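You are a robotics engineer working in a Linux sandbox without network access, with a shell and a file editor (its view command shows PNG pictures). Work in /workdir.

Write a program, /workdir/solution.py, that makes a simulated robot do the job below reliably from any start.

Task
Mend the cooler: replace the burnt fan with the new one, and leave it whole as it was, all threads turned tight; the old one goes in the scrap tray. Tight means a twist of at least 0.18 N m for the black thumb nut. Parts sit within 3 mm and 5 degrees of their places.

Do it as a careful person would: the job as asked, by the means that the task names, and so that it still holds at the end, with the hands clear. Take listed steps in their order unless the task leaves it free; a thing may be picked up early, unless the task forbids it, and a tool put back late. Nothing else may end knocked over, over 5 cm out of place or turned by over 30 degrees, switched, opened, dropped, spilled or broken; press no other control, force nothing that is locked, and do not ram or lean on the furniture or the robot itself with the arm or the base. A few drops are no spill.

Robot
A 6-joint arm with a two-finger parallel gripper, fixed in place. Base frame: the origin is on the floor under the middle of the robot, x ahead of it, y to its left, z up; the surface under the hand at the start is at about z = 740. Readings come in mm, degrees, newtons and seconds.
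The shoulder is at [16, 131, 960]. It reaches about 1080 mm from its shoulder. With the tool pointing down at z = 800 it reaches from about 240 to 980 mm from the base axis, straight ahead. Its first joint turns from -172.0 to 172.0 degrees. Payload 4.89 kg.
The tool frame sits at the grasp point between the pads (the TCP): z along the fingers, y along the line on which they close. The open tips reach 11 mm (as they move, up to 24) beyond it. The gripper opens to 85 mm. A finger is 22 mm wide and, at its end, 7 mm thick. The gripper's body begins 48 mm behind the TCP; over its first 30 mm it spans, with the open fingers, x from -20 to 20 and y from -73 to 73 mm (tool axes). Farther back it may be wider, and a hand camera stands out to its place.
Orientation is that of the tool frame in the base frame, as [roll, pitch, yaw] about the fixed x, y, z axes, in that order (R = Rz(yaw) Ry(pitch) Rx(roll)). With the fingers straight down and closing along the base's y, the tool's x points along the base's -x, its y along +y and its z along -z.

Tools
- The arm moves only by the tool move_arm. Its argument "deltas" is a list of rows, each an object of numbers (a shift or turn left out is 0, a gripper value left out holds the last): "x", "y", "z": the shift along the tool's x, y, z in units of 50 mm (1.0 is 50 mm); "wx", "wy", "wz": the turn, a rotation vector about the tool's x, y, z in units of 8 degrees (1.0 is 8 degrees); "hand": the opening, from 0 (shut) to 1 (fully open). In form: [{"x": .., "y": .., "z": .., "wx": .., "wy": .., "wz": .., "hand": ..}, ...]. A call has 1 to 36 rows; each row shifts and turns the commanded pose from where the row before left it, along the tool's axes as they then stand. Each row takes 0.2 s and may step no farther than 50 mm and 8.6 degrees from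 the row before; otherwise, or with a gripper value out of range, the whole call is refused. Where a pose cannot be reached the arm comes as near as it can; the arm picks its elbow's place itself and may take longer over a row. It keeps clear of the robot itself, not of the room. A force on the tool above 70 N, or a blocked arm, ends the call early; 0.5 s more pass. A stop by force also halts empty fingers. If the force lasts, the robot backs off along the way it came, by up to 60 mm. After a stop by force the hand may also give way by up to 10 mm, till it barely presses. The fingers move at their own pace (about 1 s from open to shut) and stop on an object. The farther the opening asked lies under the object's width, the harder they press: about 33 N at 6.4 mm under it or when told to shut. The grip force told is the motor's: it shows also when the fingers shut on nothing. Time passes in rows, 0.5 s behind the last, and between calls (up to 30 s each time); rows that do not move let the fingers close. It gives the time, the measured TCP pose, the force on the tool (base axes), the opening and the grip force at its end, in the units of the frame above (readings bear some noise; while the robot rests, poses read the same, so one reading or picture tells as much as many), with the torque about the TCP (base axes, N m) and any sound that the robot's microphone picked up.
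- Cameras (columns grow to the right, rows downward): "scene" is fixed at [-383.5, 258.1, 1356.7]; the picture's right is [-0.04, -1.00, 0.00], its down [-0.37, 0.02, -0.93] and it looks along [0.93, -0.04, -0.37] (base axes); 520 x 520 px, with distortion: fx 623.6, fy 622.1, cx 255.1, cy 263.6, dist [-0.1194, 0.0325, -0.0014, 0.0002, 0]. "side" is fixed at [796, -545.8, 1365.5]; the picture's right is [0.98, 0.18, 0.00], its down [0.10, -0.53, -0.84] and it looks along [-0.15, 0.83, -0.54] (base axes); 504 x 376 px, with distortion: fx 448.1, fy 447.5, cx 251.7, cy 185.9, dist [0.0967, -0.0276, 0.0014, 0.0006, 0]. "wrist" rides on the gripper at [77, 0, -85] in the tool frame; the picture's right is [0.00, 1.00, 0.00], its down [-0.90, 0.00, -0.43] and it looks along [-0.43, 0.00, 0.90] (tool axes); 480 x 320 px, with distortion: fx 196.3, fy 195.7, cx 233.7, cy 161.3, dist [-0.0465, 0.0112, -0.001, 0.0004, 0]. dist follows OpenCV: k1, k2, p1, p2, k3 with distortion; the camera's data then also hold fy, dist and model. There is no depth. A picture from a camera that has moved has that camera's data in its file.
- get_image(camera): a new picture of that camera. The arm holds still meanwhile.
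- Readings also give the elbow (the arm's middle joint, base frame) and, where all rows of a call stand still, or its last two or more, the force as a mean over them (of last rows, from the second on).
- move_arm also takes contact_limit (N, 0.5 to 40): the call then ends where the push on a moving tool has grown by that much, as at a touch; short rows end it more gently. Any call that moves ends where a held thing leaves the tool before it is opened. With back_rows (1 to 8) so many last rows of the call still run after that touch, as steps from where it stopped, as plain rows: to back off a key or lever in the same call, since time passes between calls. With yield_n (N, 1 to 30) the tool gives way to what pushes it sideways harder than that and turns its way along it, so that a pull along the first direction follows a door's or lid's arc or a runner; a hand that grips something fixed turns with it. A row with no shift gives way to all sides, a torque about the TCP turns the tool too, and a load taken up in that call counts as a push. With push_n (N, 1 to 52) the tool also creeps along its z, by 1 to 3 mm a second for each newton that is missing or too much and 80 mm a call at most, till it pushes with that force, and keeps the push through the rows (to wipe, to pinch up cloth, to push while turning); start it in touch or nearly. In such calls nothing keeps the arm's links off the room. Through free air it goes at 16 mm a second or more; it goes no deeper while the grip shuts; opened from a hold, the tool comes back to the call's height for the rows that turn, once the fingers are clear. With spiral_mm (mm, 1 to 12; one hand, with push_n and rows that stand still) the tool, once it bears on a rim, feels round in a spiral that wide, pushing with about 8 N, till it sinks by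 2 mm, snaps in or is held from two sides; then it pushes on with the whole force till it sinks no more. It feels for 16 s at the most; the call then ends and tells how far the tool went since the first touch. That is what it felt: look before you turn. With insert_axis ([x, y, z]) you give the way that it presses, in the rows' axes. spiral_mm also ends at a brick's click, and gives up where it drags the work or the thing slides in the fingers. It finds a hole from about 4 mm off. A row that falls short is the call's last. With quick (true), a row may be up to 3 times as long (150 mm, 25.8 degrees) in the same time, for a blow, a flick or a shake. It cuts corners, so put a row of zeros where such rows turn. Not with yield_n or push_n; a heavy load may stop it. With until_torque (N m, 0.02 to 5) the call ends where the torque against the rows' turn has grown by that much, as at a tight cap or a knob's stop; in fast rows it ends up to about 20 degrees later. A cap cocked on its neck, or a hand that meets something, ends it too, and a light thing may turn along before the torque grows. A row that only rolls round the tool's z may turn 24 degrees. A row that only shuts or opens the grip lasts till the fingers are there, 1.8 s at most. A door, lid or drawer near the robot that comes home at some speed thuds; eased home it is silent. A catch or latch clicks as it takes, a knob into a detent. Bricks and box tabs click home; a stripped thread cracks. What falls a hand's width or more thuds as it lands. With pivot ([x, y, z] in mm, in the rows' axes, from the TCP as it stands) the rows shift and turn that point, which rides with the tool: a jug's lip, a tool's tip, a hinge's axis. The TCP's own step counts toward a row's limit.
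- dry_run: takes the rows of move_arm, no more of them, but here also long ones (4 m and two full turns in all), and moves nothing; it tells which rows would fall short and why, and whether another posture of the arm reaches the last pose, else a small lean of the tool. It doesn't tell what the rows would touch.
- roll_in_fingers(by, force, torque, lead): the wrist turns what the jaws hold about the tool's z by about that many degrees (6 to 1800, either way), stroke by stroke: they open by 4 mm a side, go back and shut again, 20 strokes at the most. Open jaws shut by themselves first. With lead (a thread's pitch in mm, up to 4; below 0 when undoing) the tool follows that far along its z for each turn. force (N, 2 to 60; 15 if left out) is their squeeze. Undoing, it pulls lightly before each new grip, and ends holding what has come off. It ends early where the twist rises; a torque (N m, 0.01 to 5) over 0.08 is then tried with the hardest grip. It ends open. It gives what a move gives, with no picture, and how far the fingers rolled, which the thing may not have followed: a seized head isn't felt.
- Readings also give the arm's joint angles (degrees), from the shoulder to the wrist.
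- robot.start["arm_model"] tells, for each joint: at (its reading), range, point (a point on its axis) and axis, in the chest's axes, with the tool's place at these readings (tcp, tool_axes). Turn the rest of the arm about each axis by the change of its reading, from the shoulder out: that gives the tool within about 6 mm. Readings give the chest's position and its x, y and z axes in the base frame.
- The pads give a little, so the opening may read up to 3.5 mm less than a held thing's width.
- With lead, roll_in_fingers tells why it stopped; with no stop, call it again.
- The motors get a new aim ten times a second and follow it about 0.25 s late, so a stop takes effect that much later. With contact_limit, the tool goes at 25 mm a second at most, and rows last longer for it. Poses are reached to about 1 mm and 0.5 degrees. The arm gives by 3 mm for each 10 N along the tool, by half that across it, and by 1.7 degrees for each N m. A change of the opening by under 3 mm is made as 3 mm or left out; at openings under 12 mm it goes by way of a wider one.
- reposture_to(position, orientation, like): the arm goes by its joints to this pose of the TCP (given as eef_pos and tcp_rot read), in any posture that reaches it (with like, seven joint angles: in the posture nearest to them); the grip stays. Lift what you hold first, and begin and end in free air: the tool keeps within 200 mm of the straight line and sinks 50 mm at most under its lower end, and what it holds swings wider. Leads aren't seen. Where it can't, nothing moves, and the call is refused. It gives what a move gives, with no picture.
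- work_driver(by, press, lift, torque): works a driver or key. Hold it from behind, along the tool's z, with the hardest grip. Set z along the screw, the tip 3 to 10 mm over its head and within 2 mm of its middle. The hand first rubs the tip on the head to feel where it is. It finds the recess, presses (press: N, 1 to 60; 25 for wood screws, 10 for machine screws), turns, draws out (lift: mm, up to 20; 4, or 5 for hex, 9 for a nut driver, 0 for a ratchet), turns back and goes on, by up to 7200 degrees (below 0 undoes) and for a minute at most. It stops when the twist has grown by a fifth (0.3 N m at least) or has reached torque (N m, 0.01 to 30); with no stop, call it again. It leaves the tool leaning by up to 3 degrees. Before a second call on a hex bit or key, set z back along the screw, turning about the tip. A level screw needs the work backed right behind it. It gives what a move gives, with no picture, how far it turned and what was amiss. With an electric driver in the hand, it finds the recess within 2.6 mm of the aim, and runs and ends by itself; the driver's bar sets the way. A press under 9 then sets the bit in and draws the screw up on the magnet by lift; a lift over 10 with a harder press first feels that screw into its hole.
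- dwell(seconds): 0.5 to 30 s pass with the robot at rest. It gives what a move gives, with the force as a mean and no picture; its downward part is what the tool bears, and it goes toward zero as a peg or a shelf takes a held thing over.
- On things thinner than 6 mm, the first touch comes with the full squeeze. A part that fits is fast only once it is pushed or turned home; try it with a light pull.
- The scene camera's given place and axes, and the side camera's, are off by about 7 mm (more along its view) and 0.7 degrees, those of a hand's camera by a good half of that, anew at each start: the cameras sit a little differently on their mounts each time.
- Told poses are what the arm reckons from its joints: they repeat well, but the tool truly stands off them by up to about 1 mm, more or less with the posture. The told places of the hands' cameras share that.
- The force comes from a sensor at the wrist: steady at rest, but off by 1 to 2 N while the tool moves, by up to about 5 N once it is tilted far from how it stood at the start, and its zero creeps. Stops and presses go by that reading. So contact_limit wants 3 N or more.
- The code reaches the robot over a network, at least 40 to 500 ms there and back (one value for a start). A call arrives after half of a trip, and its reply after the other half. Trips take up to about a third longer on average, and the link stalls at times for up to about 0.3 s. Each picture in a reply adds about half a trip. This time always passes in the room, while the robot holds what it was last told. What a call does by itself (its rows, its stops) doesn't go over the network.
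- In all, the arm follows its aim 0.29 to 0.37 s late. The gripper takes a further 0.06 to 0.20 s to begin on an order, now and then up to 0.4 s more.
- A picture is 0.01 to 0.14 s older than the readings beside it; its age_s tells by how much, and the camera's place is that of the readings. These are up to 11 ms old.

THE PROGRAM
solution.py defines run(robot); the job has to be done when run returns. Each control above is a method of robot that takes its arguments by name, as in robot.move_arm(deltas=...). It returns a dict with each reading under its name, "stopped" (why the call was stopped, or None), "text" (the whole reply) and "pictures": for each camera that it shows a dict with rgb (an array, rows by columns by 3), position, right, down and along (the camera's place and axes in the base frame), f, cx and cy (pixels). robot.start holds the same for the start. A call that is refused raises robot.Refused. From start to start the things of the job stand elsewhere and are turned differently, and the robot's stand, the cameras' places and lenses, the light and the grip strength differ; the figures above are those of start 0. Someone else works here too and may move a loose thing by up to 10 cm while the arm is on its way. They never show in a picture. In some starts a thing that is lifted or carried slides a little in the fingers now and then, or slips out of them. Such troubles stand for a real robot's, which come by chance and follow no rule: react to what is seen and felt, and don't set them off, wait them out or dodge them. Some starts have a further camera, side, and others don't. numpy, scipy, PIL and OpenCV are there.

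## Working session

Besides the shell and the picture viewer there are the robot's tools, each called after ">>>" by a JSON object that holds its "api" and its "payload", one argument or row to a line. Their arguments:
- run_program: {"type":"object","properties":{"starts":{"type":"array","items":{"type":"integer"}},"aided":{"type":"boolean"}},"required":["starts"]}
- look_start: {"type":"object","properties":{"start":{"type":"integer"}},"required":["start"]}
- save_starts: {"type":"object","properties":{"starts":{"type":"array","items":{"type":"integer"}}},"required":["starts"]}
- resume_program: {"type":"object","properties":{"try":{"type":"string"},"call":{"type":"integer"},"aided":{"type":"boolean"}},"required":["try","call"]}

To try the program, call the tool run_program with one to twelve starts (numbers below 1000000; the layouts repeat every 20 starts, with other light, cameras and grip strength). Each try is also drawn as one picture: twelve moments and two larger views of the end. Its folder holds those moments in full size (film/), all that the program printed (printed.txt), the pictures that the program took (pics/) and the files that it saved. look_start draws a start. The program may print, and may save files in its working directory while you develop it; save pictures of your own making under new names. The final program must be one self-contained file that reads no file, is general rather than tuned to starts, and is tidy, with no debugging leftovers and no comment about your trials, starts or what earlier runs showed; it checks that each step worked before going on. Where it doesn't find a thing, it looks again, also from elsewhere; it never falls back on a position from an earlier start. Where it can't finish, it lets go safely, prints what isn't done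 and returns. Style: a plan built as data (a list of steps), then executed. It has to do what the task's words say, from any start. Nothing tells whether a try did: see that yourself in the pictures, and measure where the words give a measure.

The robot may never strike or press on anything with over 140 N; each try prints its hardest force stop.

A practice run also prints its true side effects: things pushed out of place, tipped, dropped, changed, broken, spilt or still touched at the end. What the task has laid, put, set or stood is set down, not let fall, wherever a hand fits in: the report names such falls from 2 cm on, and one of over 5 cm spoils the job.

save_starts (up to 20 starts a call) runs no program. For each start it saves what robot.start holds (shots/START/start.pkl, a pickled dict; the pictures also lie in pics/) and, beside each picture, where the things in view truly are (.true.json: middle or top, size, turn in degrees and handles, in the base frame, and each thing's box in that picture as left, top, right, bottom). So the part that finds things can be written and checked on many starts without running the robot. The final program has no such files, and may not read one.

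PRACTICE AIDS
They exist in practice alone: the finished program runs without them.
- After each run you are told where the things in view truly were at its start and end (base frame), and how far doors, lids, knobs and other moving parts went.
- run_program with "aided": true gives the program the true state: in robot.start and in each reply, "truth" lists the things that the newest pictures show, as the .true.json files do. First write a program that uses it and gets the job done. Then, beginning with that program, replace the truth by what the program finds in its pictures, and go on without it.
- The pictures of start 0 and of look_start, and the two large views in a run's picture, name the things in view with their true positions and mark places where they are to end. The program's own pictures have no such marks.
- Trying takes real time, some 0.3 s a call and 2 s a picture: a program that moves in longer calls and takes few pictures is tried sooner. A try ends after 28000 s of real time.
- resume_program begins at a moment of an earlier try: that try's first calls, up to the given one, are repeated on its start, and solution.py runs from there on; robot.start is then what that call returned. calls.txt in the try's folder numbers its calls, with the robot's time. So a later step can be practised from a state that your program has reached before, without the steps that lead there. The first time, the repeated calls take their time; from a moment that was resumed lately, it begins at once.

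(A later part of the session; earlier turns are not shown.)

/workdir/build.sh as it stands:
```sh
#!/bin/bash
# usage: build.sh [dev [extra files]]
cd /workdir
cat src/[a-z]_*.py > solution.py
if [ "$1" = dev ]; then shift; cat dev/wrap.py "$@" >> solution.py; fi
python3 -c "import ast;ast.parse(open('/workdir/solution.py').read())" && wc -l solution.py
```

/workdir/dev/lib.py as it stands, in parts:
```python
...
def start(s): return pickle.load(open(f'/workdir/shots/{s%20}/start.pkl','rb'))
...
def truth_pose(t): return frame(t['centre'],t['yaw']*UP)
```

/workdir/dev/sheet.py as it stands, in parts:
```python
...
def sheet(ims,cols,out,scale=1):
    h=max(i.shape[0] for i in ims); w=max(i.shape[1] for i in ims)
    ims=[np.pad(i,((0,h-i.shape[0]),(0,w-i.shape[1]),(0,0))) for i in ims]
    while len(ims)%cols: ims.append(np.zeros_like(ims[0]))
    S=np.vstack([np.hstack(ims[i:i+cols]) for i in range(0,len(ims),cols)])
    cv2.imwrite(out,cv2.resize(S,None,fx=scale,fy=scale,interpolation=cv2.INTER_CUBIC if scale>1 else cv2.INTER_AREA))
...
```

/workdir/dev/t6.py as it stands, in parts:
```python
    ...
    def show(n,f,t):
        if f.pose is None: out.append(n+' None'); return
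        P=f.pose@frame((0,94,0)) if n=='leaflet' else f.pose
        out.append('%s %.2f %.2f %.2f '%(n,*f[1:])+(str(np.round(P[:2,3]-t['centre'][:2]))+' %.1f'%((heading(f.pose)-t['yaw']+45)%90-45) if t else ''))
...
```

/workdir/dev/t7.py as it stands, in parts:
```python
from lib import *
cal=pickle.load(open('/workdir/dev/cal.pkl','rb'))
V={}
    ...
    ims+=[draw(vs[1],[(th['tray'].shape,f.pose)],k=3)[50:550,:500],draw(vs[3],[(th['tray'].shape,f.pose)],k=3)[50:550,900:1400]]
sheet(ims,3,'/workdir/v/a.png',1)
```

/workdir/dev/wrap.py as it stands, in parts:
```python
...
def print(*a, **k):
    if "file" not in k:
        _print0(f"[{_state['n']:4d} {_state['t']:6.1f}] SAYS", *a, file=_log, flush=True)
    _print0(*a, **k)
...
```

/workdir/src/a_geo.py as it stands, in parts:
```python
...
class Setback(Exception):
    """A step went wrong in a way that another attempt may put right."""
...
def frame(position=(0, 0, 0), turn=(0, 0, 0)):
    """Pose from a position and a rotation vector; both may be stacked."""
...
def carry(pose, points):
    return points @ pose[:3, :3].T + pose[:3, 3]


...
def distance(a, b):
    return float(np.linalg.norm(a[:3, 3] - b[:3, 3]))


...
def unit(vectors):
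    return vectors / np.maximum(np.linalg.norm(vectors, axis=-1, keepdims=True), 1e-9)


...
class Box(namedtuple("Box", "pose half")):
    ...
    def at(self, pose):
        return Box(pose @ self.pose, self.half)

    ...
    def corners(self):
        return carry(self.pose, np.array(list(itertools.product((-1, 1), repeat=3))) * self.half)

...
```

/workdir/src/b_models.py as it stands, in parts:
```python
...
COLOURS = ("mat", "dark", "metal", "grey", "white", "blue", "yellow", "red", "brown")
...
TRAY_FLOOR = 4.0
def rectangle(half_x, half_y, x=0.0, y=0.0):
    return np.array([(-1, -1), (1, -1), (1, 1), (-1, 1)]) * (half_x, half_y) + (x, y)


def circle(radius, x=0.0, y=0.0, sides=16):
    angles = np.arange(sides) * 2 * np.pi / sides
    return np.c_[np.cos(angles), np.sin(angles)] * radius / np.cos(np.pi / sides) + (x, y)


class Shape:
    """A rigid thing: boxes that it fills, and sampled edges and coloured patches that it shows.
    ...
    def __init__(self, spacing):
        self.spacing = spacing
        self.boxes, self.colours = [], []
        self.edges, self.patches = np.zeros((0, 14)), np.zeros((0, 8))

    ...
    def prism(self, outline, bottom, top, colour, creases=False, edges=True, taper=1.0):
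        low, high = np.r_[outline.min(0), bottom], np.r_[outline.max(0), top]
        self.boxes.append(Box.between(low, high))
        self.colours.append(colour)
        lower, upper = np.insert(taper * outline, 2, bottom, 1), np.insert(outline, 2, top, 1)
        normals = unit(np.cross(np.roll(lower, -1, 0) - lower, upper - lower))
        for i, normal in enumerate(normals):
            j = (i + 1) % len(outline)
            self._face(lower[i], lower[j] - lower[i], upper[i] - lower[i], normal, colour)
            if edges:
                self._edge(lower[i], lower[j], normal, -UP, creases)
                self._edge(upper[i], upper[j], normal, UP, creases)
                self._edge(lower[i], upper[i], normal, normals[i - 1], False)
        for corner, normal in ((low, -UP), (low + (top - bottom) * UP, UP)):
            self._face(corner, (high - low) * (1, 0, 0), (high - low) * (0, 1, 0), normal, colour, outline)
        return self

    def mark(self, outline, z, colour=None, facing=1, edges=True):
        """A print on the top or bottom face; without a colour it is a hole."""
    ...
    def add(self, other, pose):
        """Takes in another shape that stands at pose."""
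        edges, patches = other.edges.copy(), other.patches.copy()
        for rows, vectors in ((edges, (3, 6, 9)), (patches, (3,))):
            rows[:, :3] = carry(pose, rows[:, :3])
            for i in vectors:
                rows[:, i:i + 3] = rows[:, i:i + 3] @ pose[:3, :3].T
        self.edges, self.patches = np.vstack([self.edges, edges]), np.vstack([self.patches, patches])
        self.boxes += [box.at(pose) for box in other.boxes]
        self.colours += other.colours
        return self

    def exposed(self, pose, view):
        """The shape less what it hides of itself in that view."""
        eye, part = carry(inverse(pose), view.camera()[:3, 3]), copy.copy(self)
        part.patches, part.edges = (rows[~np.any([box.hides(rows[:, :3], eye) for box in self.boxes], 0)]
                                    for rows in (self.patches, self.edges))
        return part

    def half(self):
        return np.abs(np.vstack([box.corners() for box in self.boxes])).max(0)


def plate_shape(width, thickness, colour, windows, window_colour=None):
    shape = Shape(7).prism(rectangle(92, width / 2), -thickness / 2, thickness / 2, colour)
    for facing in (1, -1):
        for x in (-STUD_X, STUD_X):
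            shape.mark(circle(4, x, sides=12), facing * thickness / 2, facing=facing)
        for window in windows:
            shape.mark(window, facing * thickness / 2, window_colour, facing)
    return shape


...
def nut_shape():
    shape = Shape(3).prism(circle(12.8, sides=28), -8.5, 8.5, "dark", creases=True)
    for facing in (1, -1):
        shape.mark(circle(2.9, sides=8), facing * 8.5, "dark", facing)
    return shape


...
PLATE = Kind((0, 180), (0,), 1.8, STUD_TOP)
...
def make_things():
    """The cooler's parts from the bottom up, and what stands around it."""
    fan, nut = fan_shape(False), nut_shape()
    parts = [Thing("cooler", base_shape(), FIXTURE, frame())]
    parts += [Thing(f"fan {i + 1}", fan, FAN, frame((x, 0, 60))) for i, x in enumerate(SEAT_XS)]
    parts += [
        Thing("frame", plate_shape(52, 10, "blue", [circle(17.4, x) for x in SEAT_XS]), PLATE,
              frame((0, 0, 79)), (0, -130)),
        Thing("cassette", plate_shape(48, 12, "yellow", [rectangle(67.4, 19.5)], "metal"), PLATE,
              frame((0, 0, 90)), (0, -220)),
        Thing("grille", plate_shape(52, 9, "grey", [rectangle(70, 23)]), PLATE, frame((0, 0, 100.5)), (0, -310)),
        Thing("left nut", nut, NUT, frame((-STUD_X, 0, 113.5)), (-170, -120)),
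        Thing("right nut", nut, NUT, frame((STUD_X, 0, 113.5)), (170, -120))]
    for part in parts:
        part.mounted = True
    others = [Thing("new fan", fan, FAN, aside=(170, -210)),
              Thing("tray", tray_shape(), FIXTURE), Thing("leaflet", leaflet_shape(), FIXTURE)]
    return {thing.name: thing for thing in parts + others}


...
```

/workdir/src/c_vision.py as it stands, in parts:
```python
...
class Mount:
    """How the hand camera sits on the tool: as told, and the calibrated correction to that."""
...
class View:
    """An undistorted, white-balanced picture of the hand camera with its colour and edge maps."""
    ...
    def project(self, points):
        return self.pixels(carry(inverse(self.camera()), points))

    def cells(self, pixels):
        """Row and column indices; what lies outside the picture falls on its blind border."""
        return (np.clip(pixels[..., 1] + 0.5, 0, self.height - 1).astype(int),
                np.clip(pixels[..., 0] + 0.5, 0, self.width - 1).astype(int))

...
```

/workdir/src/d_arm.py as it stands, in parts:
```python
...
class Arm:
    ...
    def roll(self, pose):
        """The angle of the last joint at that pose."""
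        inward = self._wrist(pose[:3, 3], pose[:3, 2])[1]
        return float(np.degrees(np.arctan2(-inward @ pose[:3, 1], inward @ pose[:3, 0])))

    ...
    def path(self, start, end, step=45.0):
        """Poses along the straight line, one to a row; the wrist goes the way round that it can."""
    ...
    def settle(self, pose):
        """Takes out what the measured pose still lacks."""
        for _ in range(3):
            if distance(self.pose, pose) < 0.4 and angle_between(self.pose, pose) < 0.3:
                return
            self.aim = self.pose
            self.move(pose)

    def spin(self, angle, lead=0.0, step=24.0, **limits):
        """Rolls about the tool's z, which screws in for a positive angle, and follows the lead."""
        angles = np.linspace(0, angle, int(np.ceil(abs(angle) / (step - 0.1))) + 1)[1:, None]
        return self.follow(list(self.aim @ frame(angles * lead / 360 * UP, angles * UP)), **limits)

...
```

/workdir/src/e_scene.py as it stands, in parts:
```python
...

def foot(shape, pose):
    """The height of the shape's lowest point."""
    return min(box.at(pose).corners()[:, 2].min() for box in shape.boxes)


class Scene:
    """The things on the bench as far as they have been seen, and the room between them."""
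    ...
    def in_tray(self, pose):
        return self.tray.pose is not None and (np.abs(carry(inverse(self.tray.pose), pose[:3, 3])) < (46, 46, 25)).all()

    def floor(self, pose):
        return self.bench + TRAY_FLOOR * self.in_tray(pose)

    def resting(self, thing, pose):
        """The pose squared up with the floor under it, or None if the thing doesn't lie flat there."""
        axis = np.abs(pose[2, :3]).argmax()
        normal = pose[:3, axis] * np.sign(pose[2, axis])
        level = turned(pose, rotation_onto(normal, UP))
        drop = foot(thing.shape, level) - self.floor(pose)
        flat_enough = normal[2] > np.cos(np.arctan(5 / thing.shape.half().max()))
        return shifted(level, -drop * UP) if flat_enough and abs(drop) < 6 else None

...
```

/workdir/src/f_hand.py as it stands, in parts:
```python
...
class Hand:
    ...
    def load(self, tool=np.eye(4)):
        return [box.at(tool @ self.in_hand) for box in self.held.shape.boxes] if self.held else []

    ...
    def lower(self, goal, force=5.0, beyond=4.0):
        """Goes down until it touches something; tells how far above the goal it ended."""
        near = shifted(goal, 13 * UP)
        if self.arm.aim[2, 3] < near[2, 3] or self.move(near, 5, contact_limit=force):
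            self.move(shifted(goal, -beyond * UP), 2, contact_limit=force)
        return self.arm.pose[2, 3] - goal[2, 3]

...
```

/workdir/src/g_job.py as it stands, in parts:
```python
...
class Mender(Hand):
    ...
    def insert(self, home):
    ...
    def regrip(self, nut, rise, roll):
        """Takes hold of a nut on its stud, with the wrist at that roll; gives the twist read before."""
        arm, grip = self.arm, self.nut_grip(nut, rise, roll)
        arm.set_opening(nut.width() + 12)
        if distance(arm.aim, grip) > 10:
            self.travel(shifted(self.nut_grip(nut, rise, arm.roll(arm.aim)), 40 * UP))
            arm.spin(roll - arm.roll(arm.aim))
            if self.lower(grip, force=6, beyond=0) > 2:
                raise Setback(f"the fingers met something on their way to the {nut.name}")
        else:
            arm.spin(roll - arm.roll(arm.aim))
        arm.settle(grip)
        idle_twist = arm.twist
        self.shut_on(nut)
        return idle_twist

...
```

View /workdir/runs/011_start10/film.png

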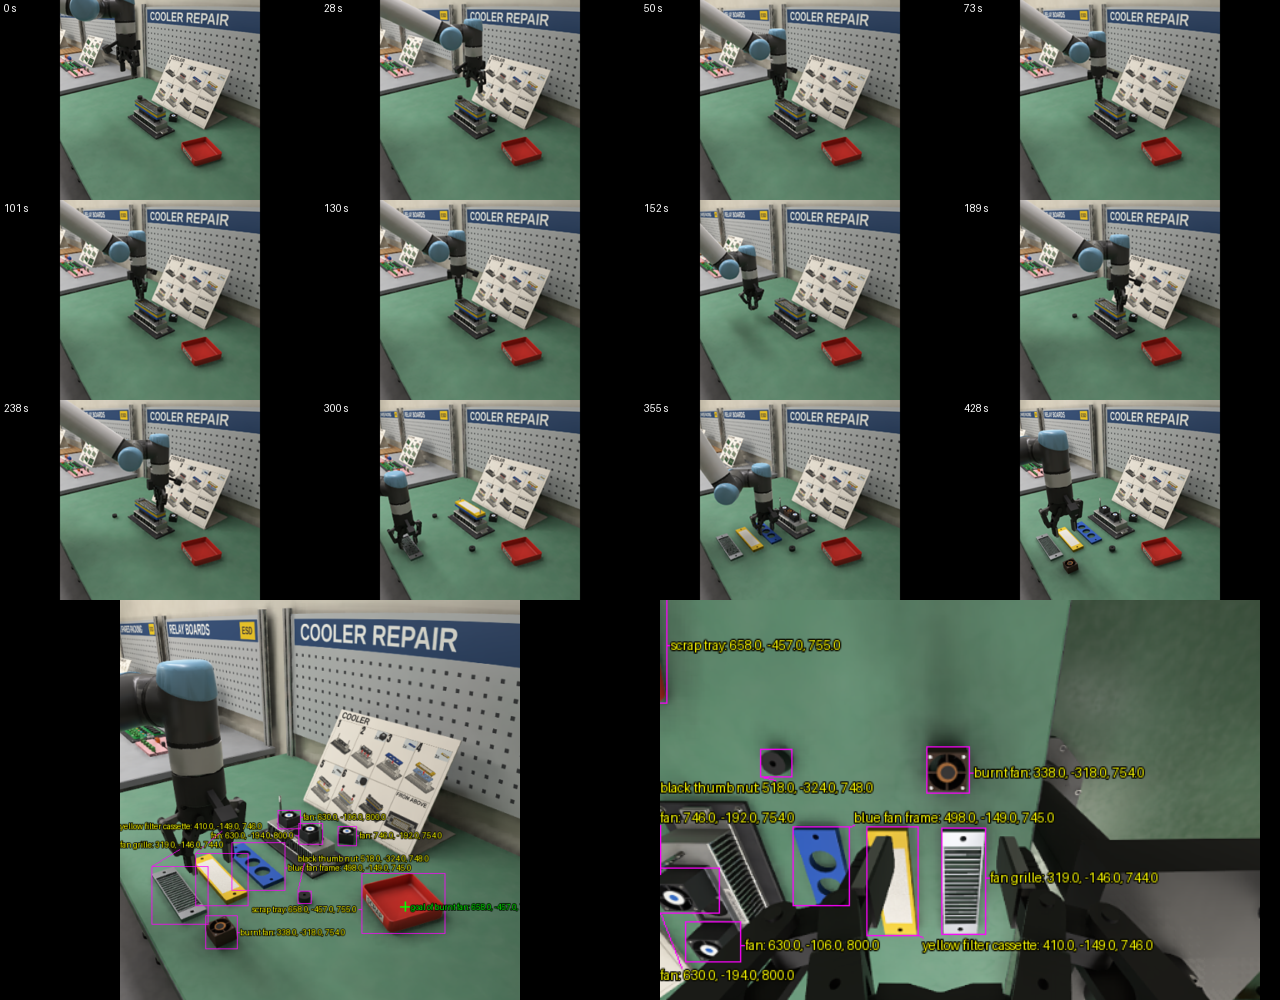

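```bash
cd /workdir/runs/011_start10; grep -v "   move" log.txt | sed -n '/ 133 /,$p' | grep -v "regrip\|thread_holds\|travel\|> park\|let_go" | cut -c1-230 | head -90
```

```text
[ 133  267.4]  > set_down ((518.3,-319.2,739.9 h-90.3 t0.0),0,0)
[ 133  267.4]  > check_hold
[ 134  267.4]   look v009 (517.1,-318.3,811.5 h-90.5 t179.6)
[ 134  267.4]   FIT f012 track:check_hold v9 sup 0.92 fill 0.95 seen 0.77 (517.8,-314.5,787.8 h-90.4 t4.1)  | truth black thumb nut [518.0, -320.0, 793.0] yaw 23.0 tilt 1 err [-0.2  5.5 -5.2]
[ 134  267.4]       guess (517.2,-318.3,793.4 h-90.5 t0.4)
[ 134  267.4]  < check_hold True cpu 0.2 (-3.8,-0.5,23.6 h-0.0 t175.9)
[ 135  268.7]  > lower (518.1,-321.4,772.2 h-90.3 t175.9) beyond=10
[ 137  273.8]  < lower -4.63 cpu 0.0 
[ 139  276.8]  > confirm right nut
[ 140  276.8]   look v010 (517.8,-318.2,811.6 h-90.4 t176.0)
[ 140  276.8]   FIT f013 track:confirm v10 sup 0.93 fill 0.98 seen 1.00 (517.5,-324.1,748.4 h-86.1 t0.0)  | truth black thumb nut [518.0, -324.0, 748.0] yaw 23.0 tilt 0 err [-0.5 -0.1  0.4]
[ 140  276.8]       guess (518.9,-319.9,748.4 h-90.4 t0.0)
[ 140  276.8] STEP lift off the grille cpu 17 rss 176
[ 140  276.8]  > take grille
[ 140  276.8]  > choose_grasp grille
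[ 140  276.8]  < choose_grasp Grasp(629.2,-149.8,858.2 h-90.3 t180.0)(0.0,-0.0,17.8 h-0.0 t180.0) cpu 0.0 
[ 148  289.0]  > choose_setting <generator object Scene.free_spots at 0x
[ 148  289.0]  < choose_setting ((319.3,-148.1,739.9 h-90.3 t0.0),0,0) cpu 0.0 
[ 149  293.5]  > set_down ((319.3,-148.1,739.9 h-90.3 t0.0),0,0)
[ 149  293.5]  > check_hold
[ 150  293.5]   look v011 (317.8,-146.3,807.4 h-90.6 t179.9)
[ 150  293.5]   FIT f014 track:check_hold v11 sup 0.67 fill 1.00 seen 1.00 (318.3,-147.0,788.4 h-90.4 t0.8)  | truth fan grille [319.0, -147.0, 789.0] yaw -90.0 tilt 0 err [-0.7 -0.  -0.6]
[ 150  293.5]       guess (317.9,-146.3,789.6 h-90.6 t0.1)
[ 150  293.5]  < check_hold True cpu 0.2 (0.7,-0.4,19.0 h-0.1 t179.1)
[ 151  294.9]  > lower (318.7,-147.1,763.4 h-90.5 t179.1) beyond=10
[ 153  299.7]  < lower -0.36 cpu 0.0 
[ 155  302.4]  > confirm grille
[ 156  302.4]   look v012 (317.5,-144.5,807.8 h-90.5 t178.9)
[ 156  302.4]   FIT f015 track:confirm v12 sup 0.98 fill 1.00 seen 1.00 (318.6,-146.0,744.4 h-90.4 t0.0)  | truth fan grille [319.0, -146.0, 744.0] yaw -90.0 tilt 0 err [-0.4  0.   0.4]
[ 156  302.4]       guess (320.0,-147.2,744.4 h-90.4 t0.0)
[ 156  302.4] STEP lift off the filter cassette cpu 18 rss 176
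[ 156  302.4]  > take cassette
[ 156  302.4]  > choose_grasp cassette
[ 156  302.4]  < choose_grasp Grasp(629.2,-149.8,846.8 h-90.3 t180.0)(0.0,-0.0,16.9 h-0.0 t180.0) cpu 0.0 
[ 166  317.6]  > choose_setting <generator object Scene.free_spots at 0x
[ 166  317.6]  < choose_setting ((409.3,-148.6,739.9 h-90.3 t0.0),0,0) cpu 0.0 
[ 167  321.4]  > set_down ((409.3,-148.6,739.9 h-90.3 t0.0),0,0)
[ 167  321.4]  > check_hold
[ 168  321.4]   look v013 (408.6,-149.0,807.9 h-90.0 t179.6)
[ 168  321.4]   FIT f016 track:check_hold v13 sup 1.00 fill 0.66 seen 0.98 (408.6,-148.9,791.3 h-90.1 t0.3)  | truth yellow filter cassette [409.0, -149.0, 791.0] yaw -90.0 tilt 0 err [-0.4  0.1  0.3]
[ 168  321.4]       guess (408.5,-148.9,790.9 h-90.0 t0.4)
[ 168  321.4]  < check_hold True cpu 0.2 (0.0,-0.1,16.6 h0.1 t179.8)
[ 169  322.9]  > lower (409.1,-148.6,762.5 h-90.2 t179.8) beyond=10
[ 171  327.6]  < lower 0.34 cpu 0.0 
[ 173  330.6]  > confirm cassette
[ 174  330.6]   look v014 (408.9,-148.6,807.3 h-90.0 t179.6)
[ 174  330.6]   FIT f017 track:confirm v14 sup 0.98 fill 0.64 seen 1.00 (409.4,-148.5,745.9 h-90.1 t0.0)  | truth yellow filter cassette [410.0, -149.0, 746.0] yaw -90.0 tilt 0 err [-0.6  0.5 -0.1]
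[ 174  330.6]       guess (410.3,-149.7,745.9 h-90.0 t0.0)
[ 174  330.6] STEP lift off the fan frame cpu 18 rss 176
[ 174  330.6]  > take frame
[ 174  330.6]  > choose_grasp frame
[ 174  330.6]  < choose_grasp Grasp(629.2,-149.8,836.2 h-90.3 t180.0)(0.0,-0.0,17.3 h-0.0 t180.0) cpu 0.0 
[ 184  345.8]  > choose_setting <generator object Scene.free_spots at 0x
[ 184  345.8]  < choose_setting ((499.3,-149.1,739.9 h-90.3 t0.0),0,0) cpu 0.0 
[ 185  348.7]  > set_down ((499.3,-149.1,739.9 h-90.3 t0.0),0,0)
[ 185  348.7]  > check_hold
[ 186  348.7]   look v015 (497.9,-148.0,806.8 h-90.3 t179.8)
[ 186  348.7]   FIT f018 track:check_hold v15 sup 0.96 fill 0.99 seen 1.00 (497.9,-149.0,789.5 h-90.3 t0.4)  | truth blue fan frame [498.0, -149.0, 789.0] yaw -90.0 tilt 0 err [-0.1  0.   0.5]
[ 186  348.7]       guess (497.8,-148.0,789.5 h-90.3 t0.2)
[ 186  348.7]  < check_hold True cpu 0.2 (0.9,-0.1,17.2 h0.0 t179.5)
[ 187  350.0]  > lower (499.3,-148.1,762.1 h-90.3 t179.5) beyond=10
[ 189  354.7]  < lower 0.29 cpu 0.0 
[ 191  357.6]  > confirm frame
[ 192  357.6]   look v016 (498.0,-146.5,807.0 h-90.2 t179.2)
[ 192  357.6]   FIT f019 track:confirm v16 sup 0.96 fill 1.00 seen 1.00 (497.5,-148.2,744.9 h-90.3 t0.0)  | truth blue fan frame [498.0, -149.0, 745.0] yaw -90.0 tilt 0 err [-0.5  0.8 -0.1]
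[ 192  357.6]       guess (498.4,-149.4,744.9 h-90.2 t0.0)
[ 192  357.6] STEP pick out the burnt fan cpu 19 rss 176
[ 194  359.7]   look v017 (629.2,-122.9,912.4 h-90.3 t179.3)
[ 194  359.7] STEP put the burnt fan in the scrap tray cpu 19 rss 176
[ 194  359.7]  > take burnt fan
[ 194  359.7]  > choose_grasp burnt fan
[ 194  359.7]  < choose_grasp Grasp(629.2,-149.8,815.3 h-90.3 t180.0)(0.0,-0.0,15.4 h-0.0 t180.0) cpu 0.0 
[ 204  374.9]  > choose_setting ((655.2,-455.4,743.9 h162.6 t0.0),(659.1,-443.0,743.9 h162.6 t0.0),(651.3,-467.8,743.9 h162.6 t0.0),(667.6,-459.3,743.9 h162.6 t0.0)) leans=(0,8,16,24)
[ 204  374.9]  < choose_setting ((655.2,-455.4,743.9 h162.6 t0.0),90,0) cpu 0.0 
[ 205  379.3]  > confirm tray
[ 206  379.3]   look v018 (654.9,-454.7,818.0 h-107.3 t179.7)
[ 206  379.3]   FIT f020 track:confirm v18 sup 0.79 fill 0.94 seen 0.65 (656.2,-459.6,754.9 h162.8 t0.0)  | truth scrap tray [658.0, -457.0, 755.0] yaw -107.0 tilt 0 err [-1.8 -2.6 -0.1]
[ 206  379.3]       guess (655.2,-455.4,754.9 h162.6 t0.0)
[ 206  379.3]  > choose_setting ((656.2,-459.6,743.9 h162.8 t0.0),(660.0,-447.2,743.9 h162.8 t0.0),(652.3,-472.0,743.9 h162.8 t0.0),(668.6,-463.4,743.9 h162.8 t0.0)) leans=(0,8,16,24)
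[ 206  379.3] SAYS put the burnt fan in the scrap tray: there is no room to set the burnt fan down
[ 207  384.1]  > take burnt fan
[ 207  384.1]  > choose_setting ((656.2,-459.6,743.9 h162.8 t0.0),(660.0,-447.2,743.9 h162.8 t0.0),(652.3,-472.0,743.9 h162.8 t0.0),(668.6,-463.4,743.9 h162.8 t0.0)) leans=(0,8,16,24)
[ 207  384.1] SAYS put the burnt fan in the scrap tray: there is no room to set the burnt fan down
[ 208  388.2]  > take burnt fan
[ 208  388.2]  > choose_setting ((656.2,-459.6,743.9 h162.8 t0.0),(660.0,-447.2,743.9 h162.8 t0.0),(652.3,-472.0,743.9 h162.8 t0.0),(668.6,-463.4,743.9 h162.8 t0.0)) leans=(0,8,16,24)
[ 208  388.2] SAYS put the burnt fan in the scrap tray: there is no room to set the burnt fan down
[ 209  392.4]  > take burnt fan
[ 209  392.4]  > choose_setting ((656.2,-459.6,743.9 h162.8 t0.0),(660.0,-447.2,743.9 h162.8 t0.0),(652.3,-472.0,743.9 h162.8 t0.0),(668.6,-463.4,743.9 h162.8 t0.0)) leans=(0,8,16,24)
[ 209  392.4] SAYS put the burnt fan in the scrap tray: there is no room to set the burnt fan down
[ 210  396.6]  > take burnt fan
```

```bash
cd /workdir; cat dev/sheet.py; cat > dev/fs.py <<'EOF'
import sys,cv2
sys.path.insert(0,'/workdir/dev')
from sheet import sheet
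# usage: fs.py out cols scale crop(x0,y0,x1,y1 or -) files...
out,cols,scale,crop=sys.argv[1],int(sys.argv[2]),float(sys.argv[3]),sys.argv[4]
ims=[cv2.imread(f) for f in sys.argv[5:]]
if crop!='-':
    x0,y0,x1,y1=map(int,crop.split(',')); ims=[i[y0:y1,x0:x1].copy() for i in ims]
for i,f in zip(ims,sys.argv[5:]): cv2.putText(i,f.replace('runs/','').replace('.jpg','').replace('start',''),(5,i.shape[0]-8),0,0.6,(0,255,255),2)
sheet(ims,cols,'/workdir/v/'+out,scale)
EOF
python3 dev/fs.py a.png 3 1.3 300,150,640,500 runs/011_start10/f0{10,12,14,16,18,20}.jpg
```

```text
import sys,cv2,pickle,numpy as np
def load(f):
    if f.endswith('.pkl'):
        d=pickle.load(open(f,'rb')); p=list(d['pictures'].values())[0]; return p['rgb'][:,:,::-1].copy()
    return cv2.imread(f)
def sheet(ims,cols,out,scale=1):
    h=max(i.shape[0] for i in ims); w=max(i.shape[1] for i in ims)
    ims=[np.pad(i,((0,h-i.shape[0]),(0,w-i.shape[1]),(0,0))) for i in ims]
    while len(ims)%cols: ims.append(np.zeros_like(ims[0]))
    S=np.vstack([np.hstack(ims[i:i+cols]) for i in range(0,len(ims),cols)])
    cv2.imwrite(out,cv2.resize(S,None,fx=scale,fy=scale,interpolation=cv2.INTER_CUBIC if scale>1 else cv2.INTER_AREA))
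if __name__=='__main__':
    sheet([load(f) for f in sys.argv[4:]],int(sys.argv[2]),sys.argv[1],float(sys.argv[3]))
```

View /workdir/v/a.png

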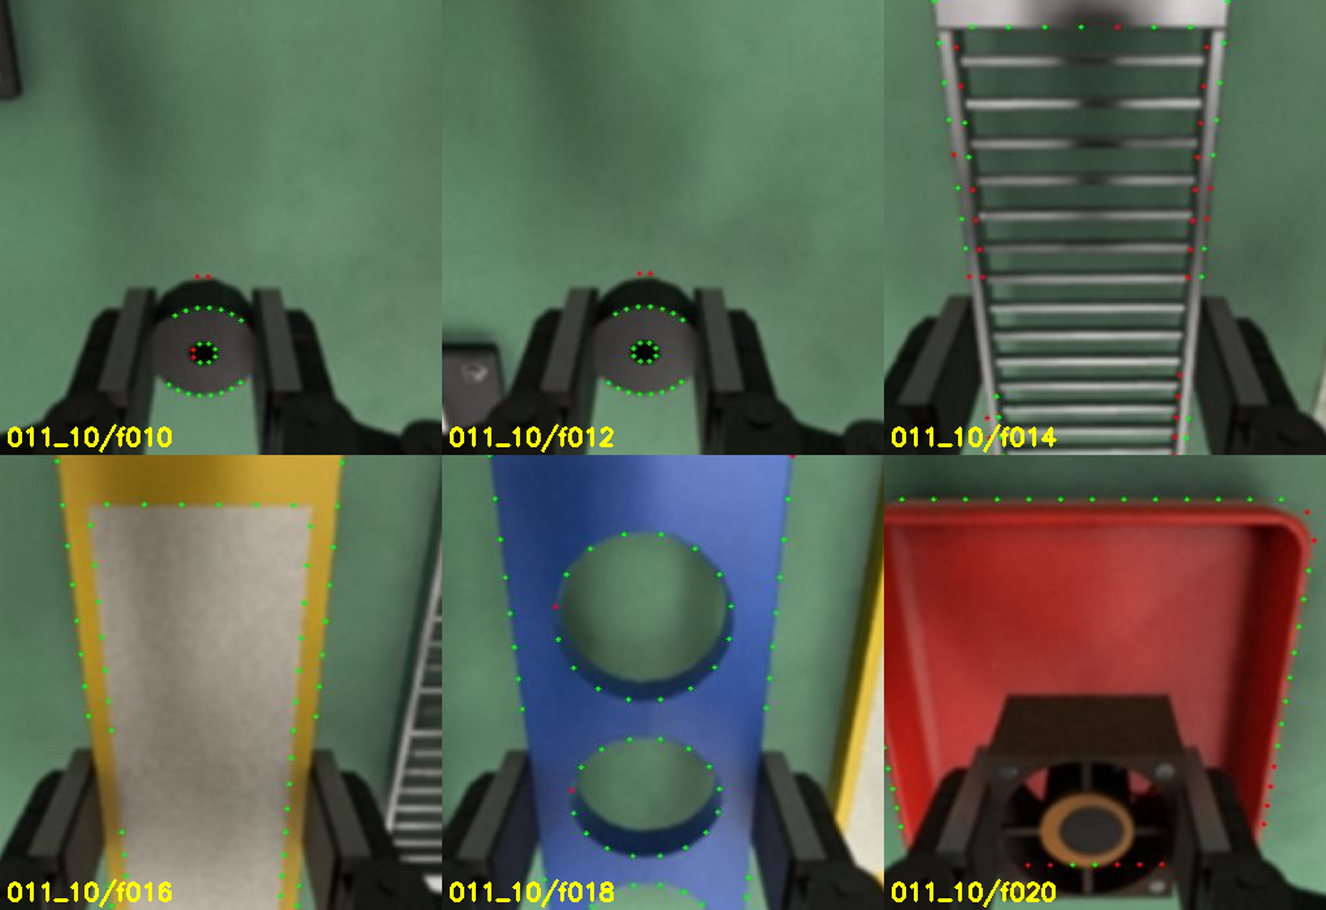

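```bash
cd /workdir; cat >> dev/lib.py <<'EOF'
class _M: pass
def rview(f):
    """a view saved by the dev wrapper"""
    d=pickle.load(open(f,'rb')); m=Mount.__new__(Mount); m.told,m.correction,m.slack=d['told'],d['correction'],d['slack']
    p=dict(d['picture']); p['rgb']=cv2.imdecode(p['rgb'],-1)
    v=View(p,m,d['w']); v.truth=d['truth']; v.raw=p['rgb']; return v
EOF
cat > /tmp/a.py <<'EOF'
exec(open('/workdir/dev/lib.py').read())
ims=[]
for n,off in ((7,18.2),(9,18.2),(8,None),(10,None)):
    v=rview(f'/workdir/runs/011_start10/v{n:03d}.pkl')
    if off: pose=v.tool@frame((0,0,off),(180,0,0))
    else:
        t=min([t for t in v.truth if 'nut' in t['name']],key=lambda t:np.linalg.norm(t['centre']-v.tool[:3,3])); pose=truth_pose(t); pose[2,3]=748.4
    k=10; c=v.project(pose[None,:3,3])[0].astype(int); r=28
    im=cv2.resize(np.uint8(np.clip(v.image*1.6,0,255))[c[1]-r:c[1]+r,c[0]-r:c[0]+r,::-1],None,fx=k,fy=k,interpolation=cv2.INTER_CUBIC)
    for rad,z,col in ((12,8.5,(0,255,0)),(12,-8.5,(0,255,255)),(2.9,8.5,(0,0,255)),(13,8.5,(255,0,0))):
        a=np.linspace(0,2*np.pi,40); P=np.c_[rad*np.cos(a),rad*np.sin(a),np.full(40,z)]
        for p in v.project(carry(pose,P)): cv2.circle(im,tuple(int(round(x)) for x in ((p-c+r+.5)*k-.5)),1,col,-1)
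    ims.append(im)
sheet(ims,2,'/workdir/v/a.png',1)
v=rview('/workdir/runs/011_start10/v014.pkl'); T=make_things(); sh=T['cassette'].shape; pose=frame((409.4,-148.5,745.9),(0,0,-90.1))
p=sh.exposed(pose,v).patches; p=p[p[:,5]>0.5]; cells=v.cells(v.project(carry(pose,p[:,:3])))
for c in np.unique(p[:,7]).astype(int):
    m=(p[:,7]==c)&v.clear[cells]; print(COLOURS[c],m.sum(),v.colours[c][cells][m].astype(float).mean(),np.percentile(v.image[cells][m],[10,50,90],axis=0).round().tolist())
EOF
python3 /tmp/a.py
```

```text
metal 70 0.5322684151785714 [[164.0, 153.0, 114.0], [189.0, 176.0, 144.0], [217.0, 199.0, 174.0]]
yellow 20 1.0 [[168.0, 134.0, 39.0], [207.0, 167.0, 60.0], [234.0, 193.0, 70.0]]
```

View /workdir/v/a.png

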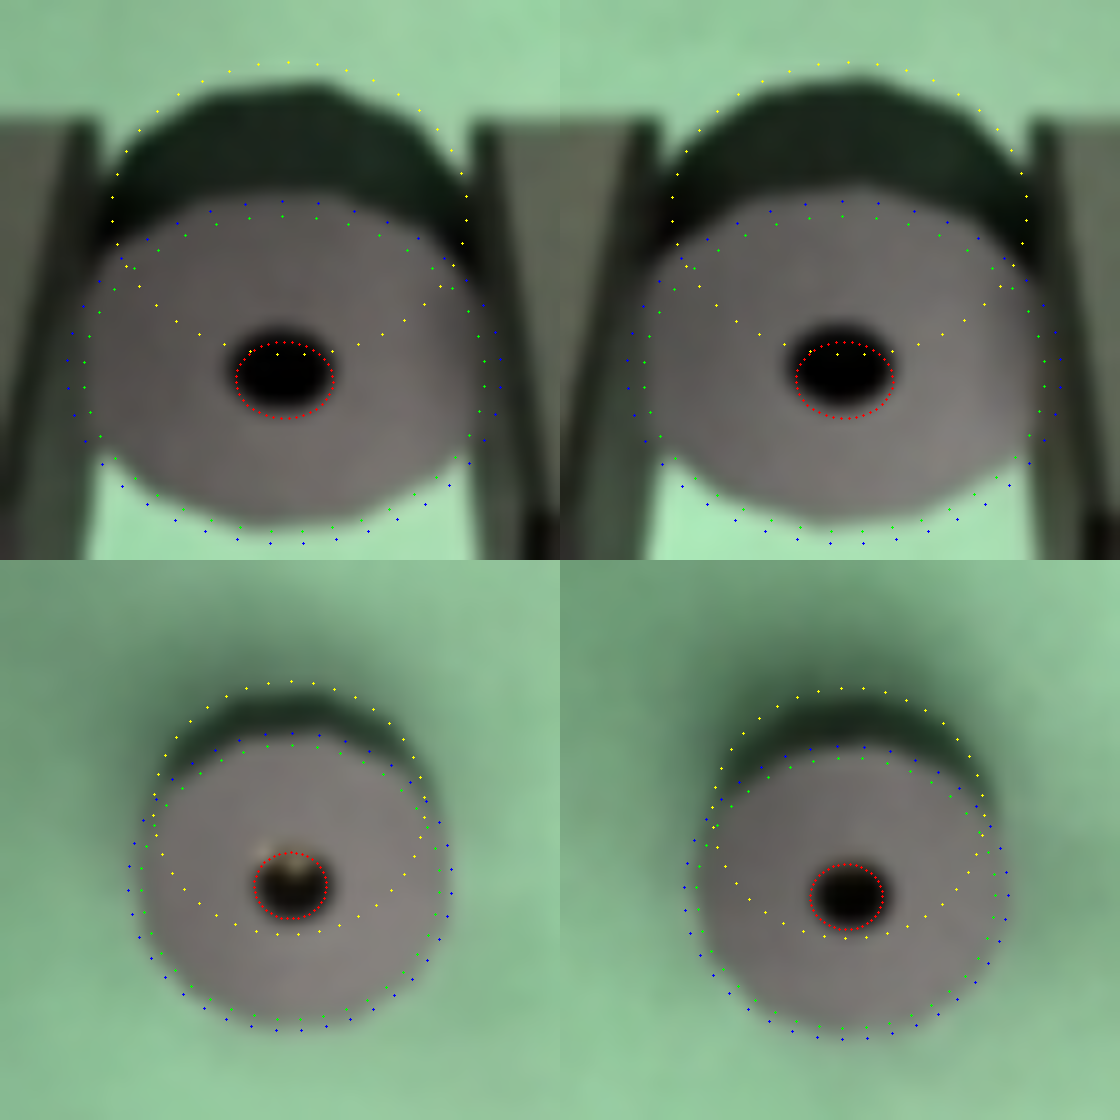

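```bash
cd /workdir; cat > /tmp/a.py <<'EOF'
exec(open('/workdir/dev/lib.py').read())
ims=[]
cool=frame((629.2,-149.8,739.9),(0,0,-90.3))
for n,x in ((3,82),(3,-82),(4,82),(6,82),(5,-82),(17,None)):
    v=rview(f'/workdir/runs/011_start10/v{n:03d}.pkl'); v.mount.correction=rview('/workdir/runs/011_start10/v008.pkl').mount.correction
    pose=cool@frame((x,0,113.5)) if x else frame((517.5,-324.1,748.4))
    k=10; c=v.project(pose[None,:3,3])[0].astype(int); r=20
    if min(c)<r or c[0]>480-r or c[1]>320-r: continue
    im=cv2.resize(np.uint8(np.clip(v.image*1.6,0,255))[c[1]-r:c[1]+r,c[0]-r:c[0]+r,::-1],None,fx=k,fy=k,interpolation=cv2.INTER_CUBIC)
    for rad,z,col in ((12.8,8.5,(0,255,0)),(12.8,-3.5,(0,255,255)),(7,-8.5,(0,0,255))):
        a=np.linspace(0,2*np.pi,40); P=np.c_[rad*np.cos(a),rad*np.sin(a),np.full(40,z)]
        for p in v.project(carry(pose,P)): cv2.circle(im,tuple(int(round(x)) for x in ((p-c+r+.5)*k-.5)),1,col,-1)
    ims.append(im)
im=cv2.imread(sorted(glob.glob('/workdir/runs/011_start10/film/*'))[0]); print(sorted(glob.glob('/workdir/runs/011_start10/film/*')),im.shape)
p=start(0)['pictures']['scene']['rgb'][300:340,175:215,::-1]; ims.append(cv2.resize(p,None,fx=10,fy=10,interpolation=cv2.INTER_CUBIC))
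sheet(ims,3,'/workdir/v/a.png',1)
EOF
python3 /tmp/a.py
```

```text
['/workdir/runs/011_start10/film/00_0s.png', '/workdir/runs/011_start10/film/01_28s.png', '/workdir/runs/011_start10/film/02_50s.png', '/workdir/runs/011_start10/film/03_73s.png', '/workdir/runs/011_start10/film/04_101s.png', '/workdir/runs/011_start10/film/05_130s.png', '/workdir/runs/011_start10/film/06_152s.png', '/workdir/runs/011_start10/film/07_189s.png', '/workdir/runs/011_start10/film/08_238s.png', '/workdir/runs/011_start10/film/09_300s.png', '/workdir/runs/011_start10/film/10_355s.png', '/workdir/runs/011_start10/film/11_428s.png'] (400, 640, 3)
```

View /workdir/v/a.png

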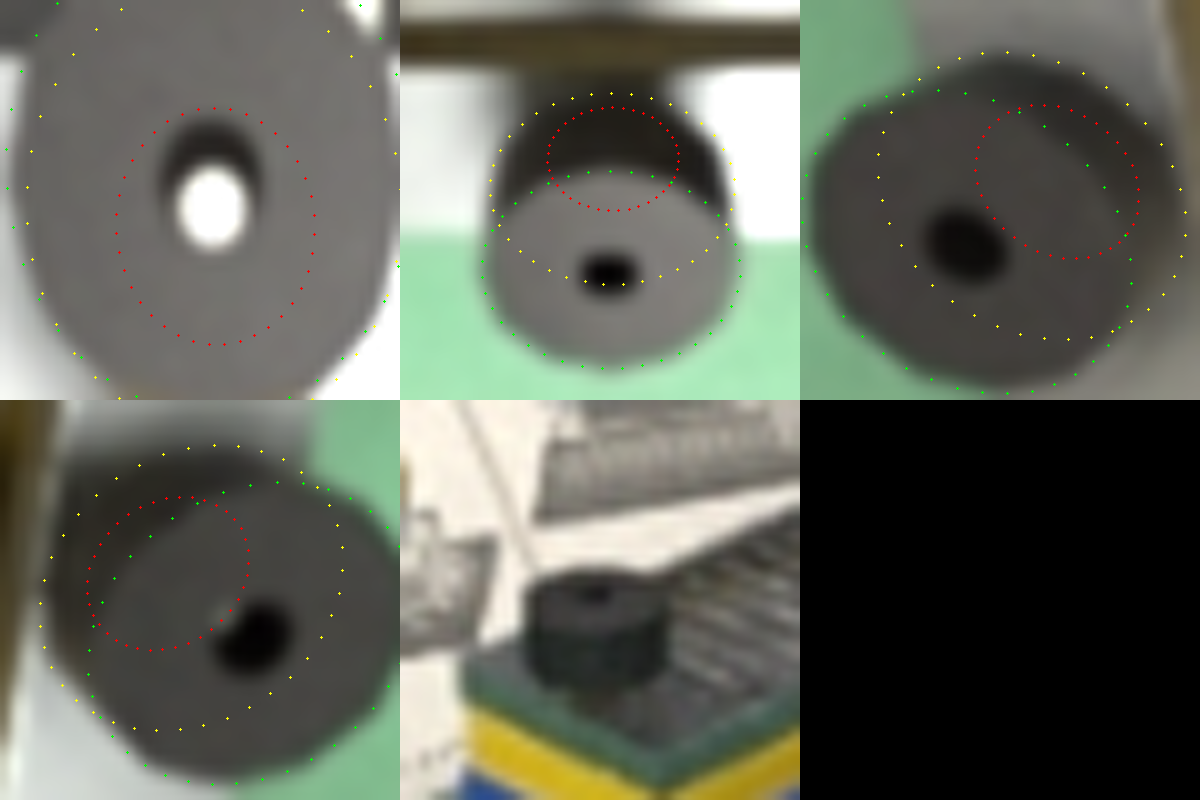

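```bash
cd /workdir; python3 - <<'EOF'
import re
def sub(f,a,b,n=1):
    s=open(f).read(); assert s.count(a)>=1,(f,a); 
    if n==1: assert s.count(a)==1,(f,a,s.count(a))
    open(f,'w').write(s.replace(a,b))
B='src/b_models.py'
sub(B,'''    shape = Shape(3).prism(circle(12.8, sides=28), -8.5, 8.5, "dark", creases=True)
    for facing in (1, -1):
        shape.mark(circle(2.9, sides=8), facing * 8.5, "dark", facing)
    return shape''','''    """A black knob on a brass hub."""
    shape = Shape(3).prism(circle(12.7, sides=28), -3.5, 8.5, "dark", creases=True)
    shape.prism(circle(5.5, sides=12), -8.5, -3.5, "yellow")
    for facing in (1, -1):
        shape.mark(circle(2.9, sides=8), facing * 8.5, "dark", facing)
    return shape''')
sub(B,'def plate_shape(width, thickness, colour, windows, window_colour=None):','def plate_shape(width, thickness, colour, windows):')
sub(B,'shape.mark(window, facing * thickness / 2, window_colour, facing)','shape.mark(window, facing * thickness / 2, facing=facing)')
sub(B,'''plate_shape(48, 12, "yellow", [rectangle(67.4, 19.5)], "metal"), PLATE,
              frame((0, 0, 90)), (0, -220)),''','''plate_shape(48, 12, "yellow", [rectangle(67.4, 19.5)]), PLATE, frame((0, 0, 90)), (0, -220)),''')
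sub(B,'''        self.boxes, self.colours = [], []
''','''        self.boxes, self.colours, self.corners = [], [], np.zeros((0, 3))
''')
sub(B,'''        normals = unit(np.cross(np.roll(lower''','''        self.corners = np.vstack([self.corners, lower, upper])
        normals = unit(np.cross(np.roll(lower''')
sub(B,'''        self.boxes += [box.at(pose) for box in other.boxes]
''','''        self.corners = np.vstack([self.corners, carry(pose, other.corners)])
        self.boxes += [box.at(pose) for box in other.boxes]
''')
sub(B,'''        return np.abs(np.vstack([box.corners() for box in self.boxes])).max(0)
''','''        return np.abs(self.corners).max(0)

    def foot(self, pose):
        """The height of the lowest point."""
        return carry(pose, self.corners)[:, 2].min()
''')
E='src/e_scene.py'
sub(E,'''def foot(shape, pose):
    """The height of the shape's lowest point."""
    return min(box.at(pose).corners()[:, 2].min() for box in shape.boxes)


''','')
sub(E,'''    def floor(self, pose):
        return self.bench + TRAY_FLOOR * self.in_tray(pose)
''','''    def floor(self, thing, pose):
        return self.bench + TRAY_FLOOR * (thing is not self.tray and self.in_tray(pose))
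''')
sub(E,'self.floor(pose)','self.floor(thing, pose)')
for f in ('src/e_scene.py','src/f_hand.py','src/g_job.py'):
    s=open(f).read(); s=re.sub(r'(?<![.\w])foot\(([\w.]+), ',r'\1.foot(',s); open(f,'w').write(s)
G='src/g_job.py'
sub(G,'''            if self.lower(grip, force=6, beyond=0) > 2:
                raise Setback(f"the fingers met something on their way to the {nut.name}")
        else:
            arm.spin(roll - arm.roll(arm.aim))
        arm.settle(grip)
''','''            if self.lower(grip, force=6, beyond=0) > 2:
                raise Setback(f"the fingers met something on their way to the {nut.name}")
        else:
            arm.spin(roll - arm.roll(arm.aim))
        if distance(arm.pose, grip) > 1:
            arm.settle(grip)
''')
EOF
grep -n "foot(" src/*.py; ./build.sh dev
cat > dev/show.sh <<'EOF'
#!/bin/bash
# show.sh folder from-call to-call [m]  : log lines between two calls (m: with moves)
awk -v a=$2 -v b=$3 '{n=substr($0,2,4)+0; if ($0 !~ /^\[/ || (n>=a && n<=b)) print}' /workdir/runs/$1/log.txt | if [ "$4" = m ]; then sed 's/np.float64//; s/STOP stopped in/STOP/' | cut -c1-235; else grep -v "   move\|regrip\|> thread_h\|travel\|> park\|let_go\|> check_h\|> choose\|> set_down\|> confirm\|look v\|> holds" | cut -c1-215; fi
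EOF
chmod +x dev/show.sh
```

```text
src/b_models.py:107:    def foot(self, pose):
src/e_scene.py:56:        drop = thing.shape.foot(level) - self.floor(thing, pose)
src/e_scene.py:120:            seeds = evidence.seeds(turns, level - shape.foot(resting), self.rng)
src/f_hand.py:187:        rise = self.scene.bench + STUD_TOP + 6 - thing.shape.foot(self.arm.pose @ in_hand) if thing.mounted else 20
src/f_hand.py:209:        return shifted(pose, (spot[2, 3] - self.held.shape.foot(pose)) * UP) @ inverse(self.in_hand)
src/f_hand.py:230:        self.scene.note(thing, shifted(thing.pose, (option[0][2, 3] - thing.shape.foot(thing.pose)) * UP))
src/g_job.py:242:        free_rise = THREAD_TOP - nut.shape.foot(nut.home)
src/g_job.py:268:        rise = THREAD_TOP - nut.shape.foot(nut.home)
1758 solution.py
```

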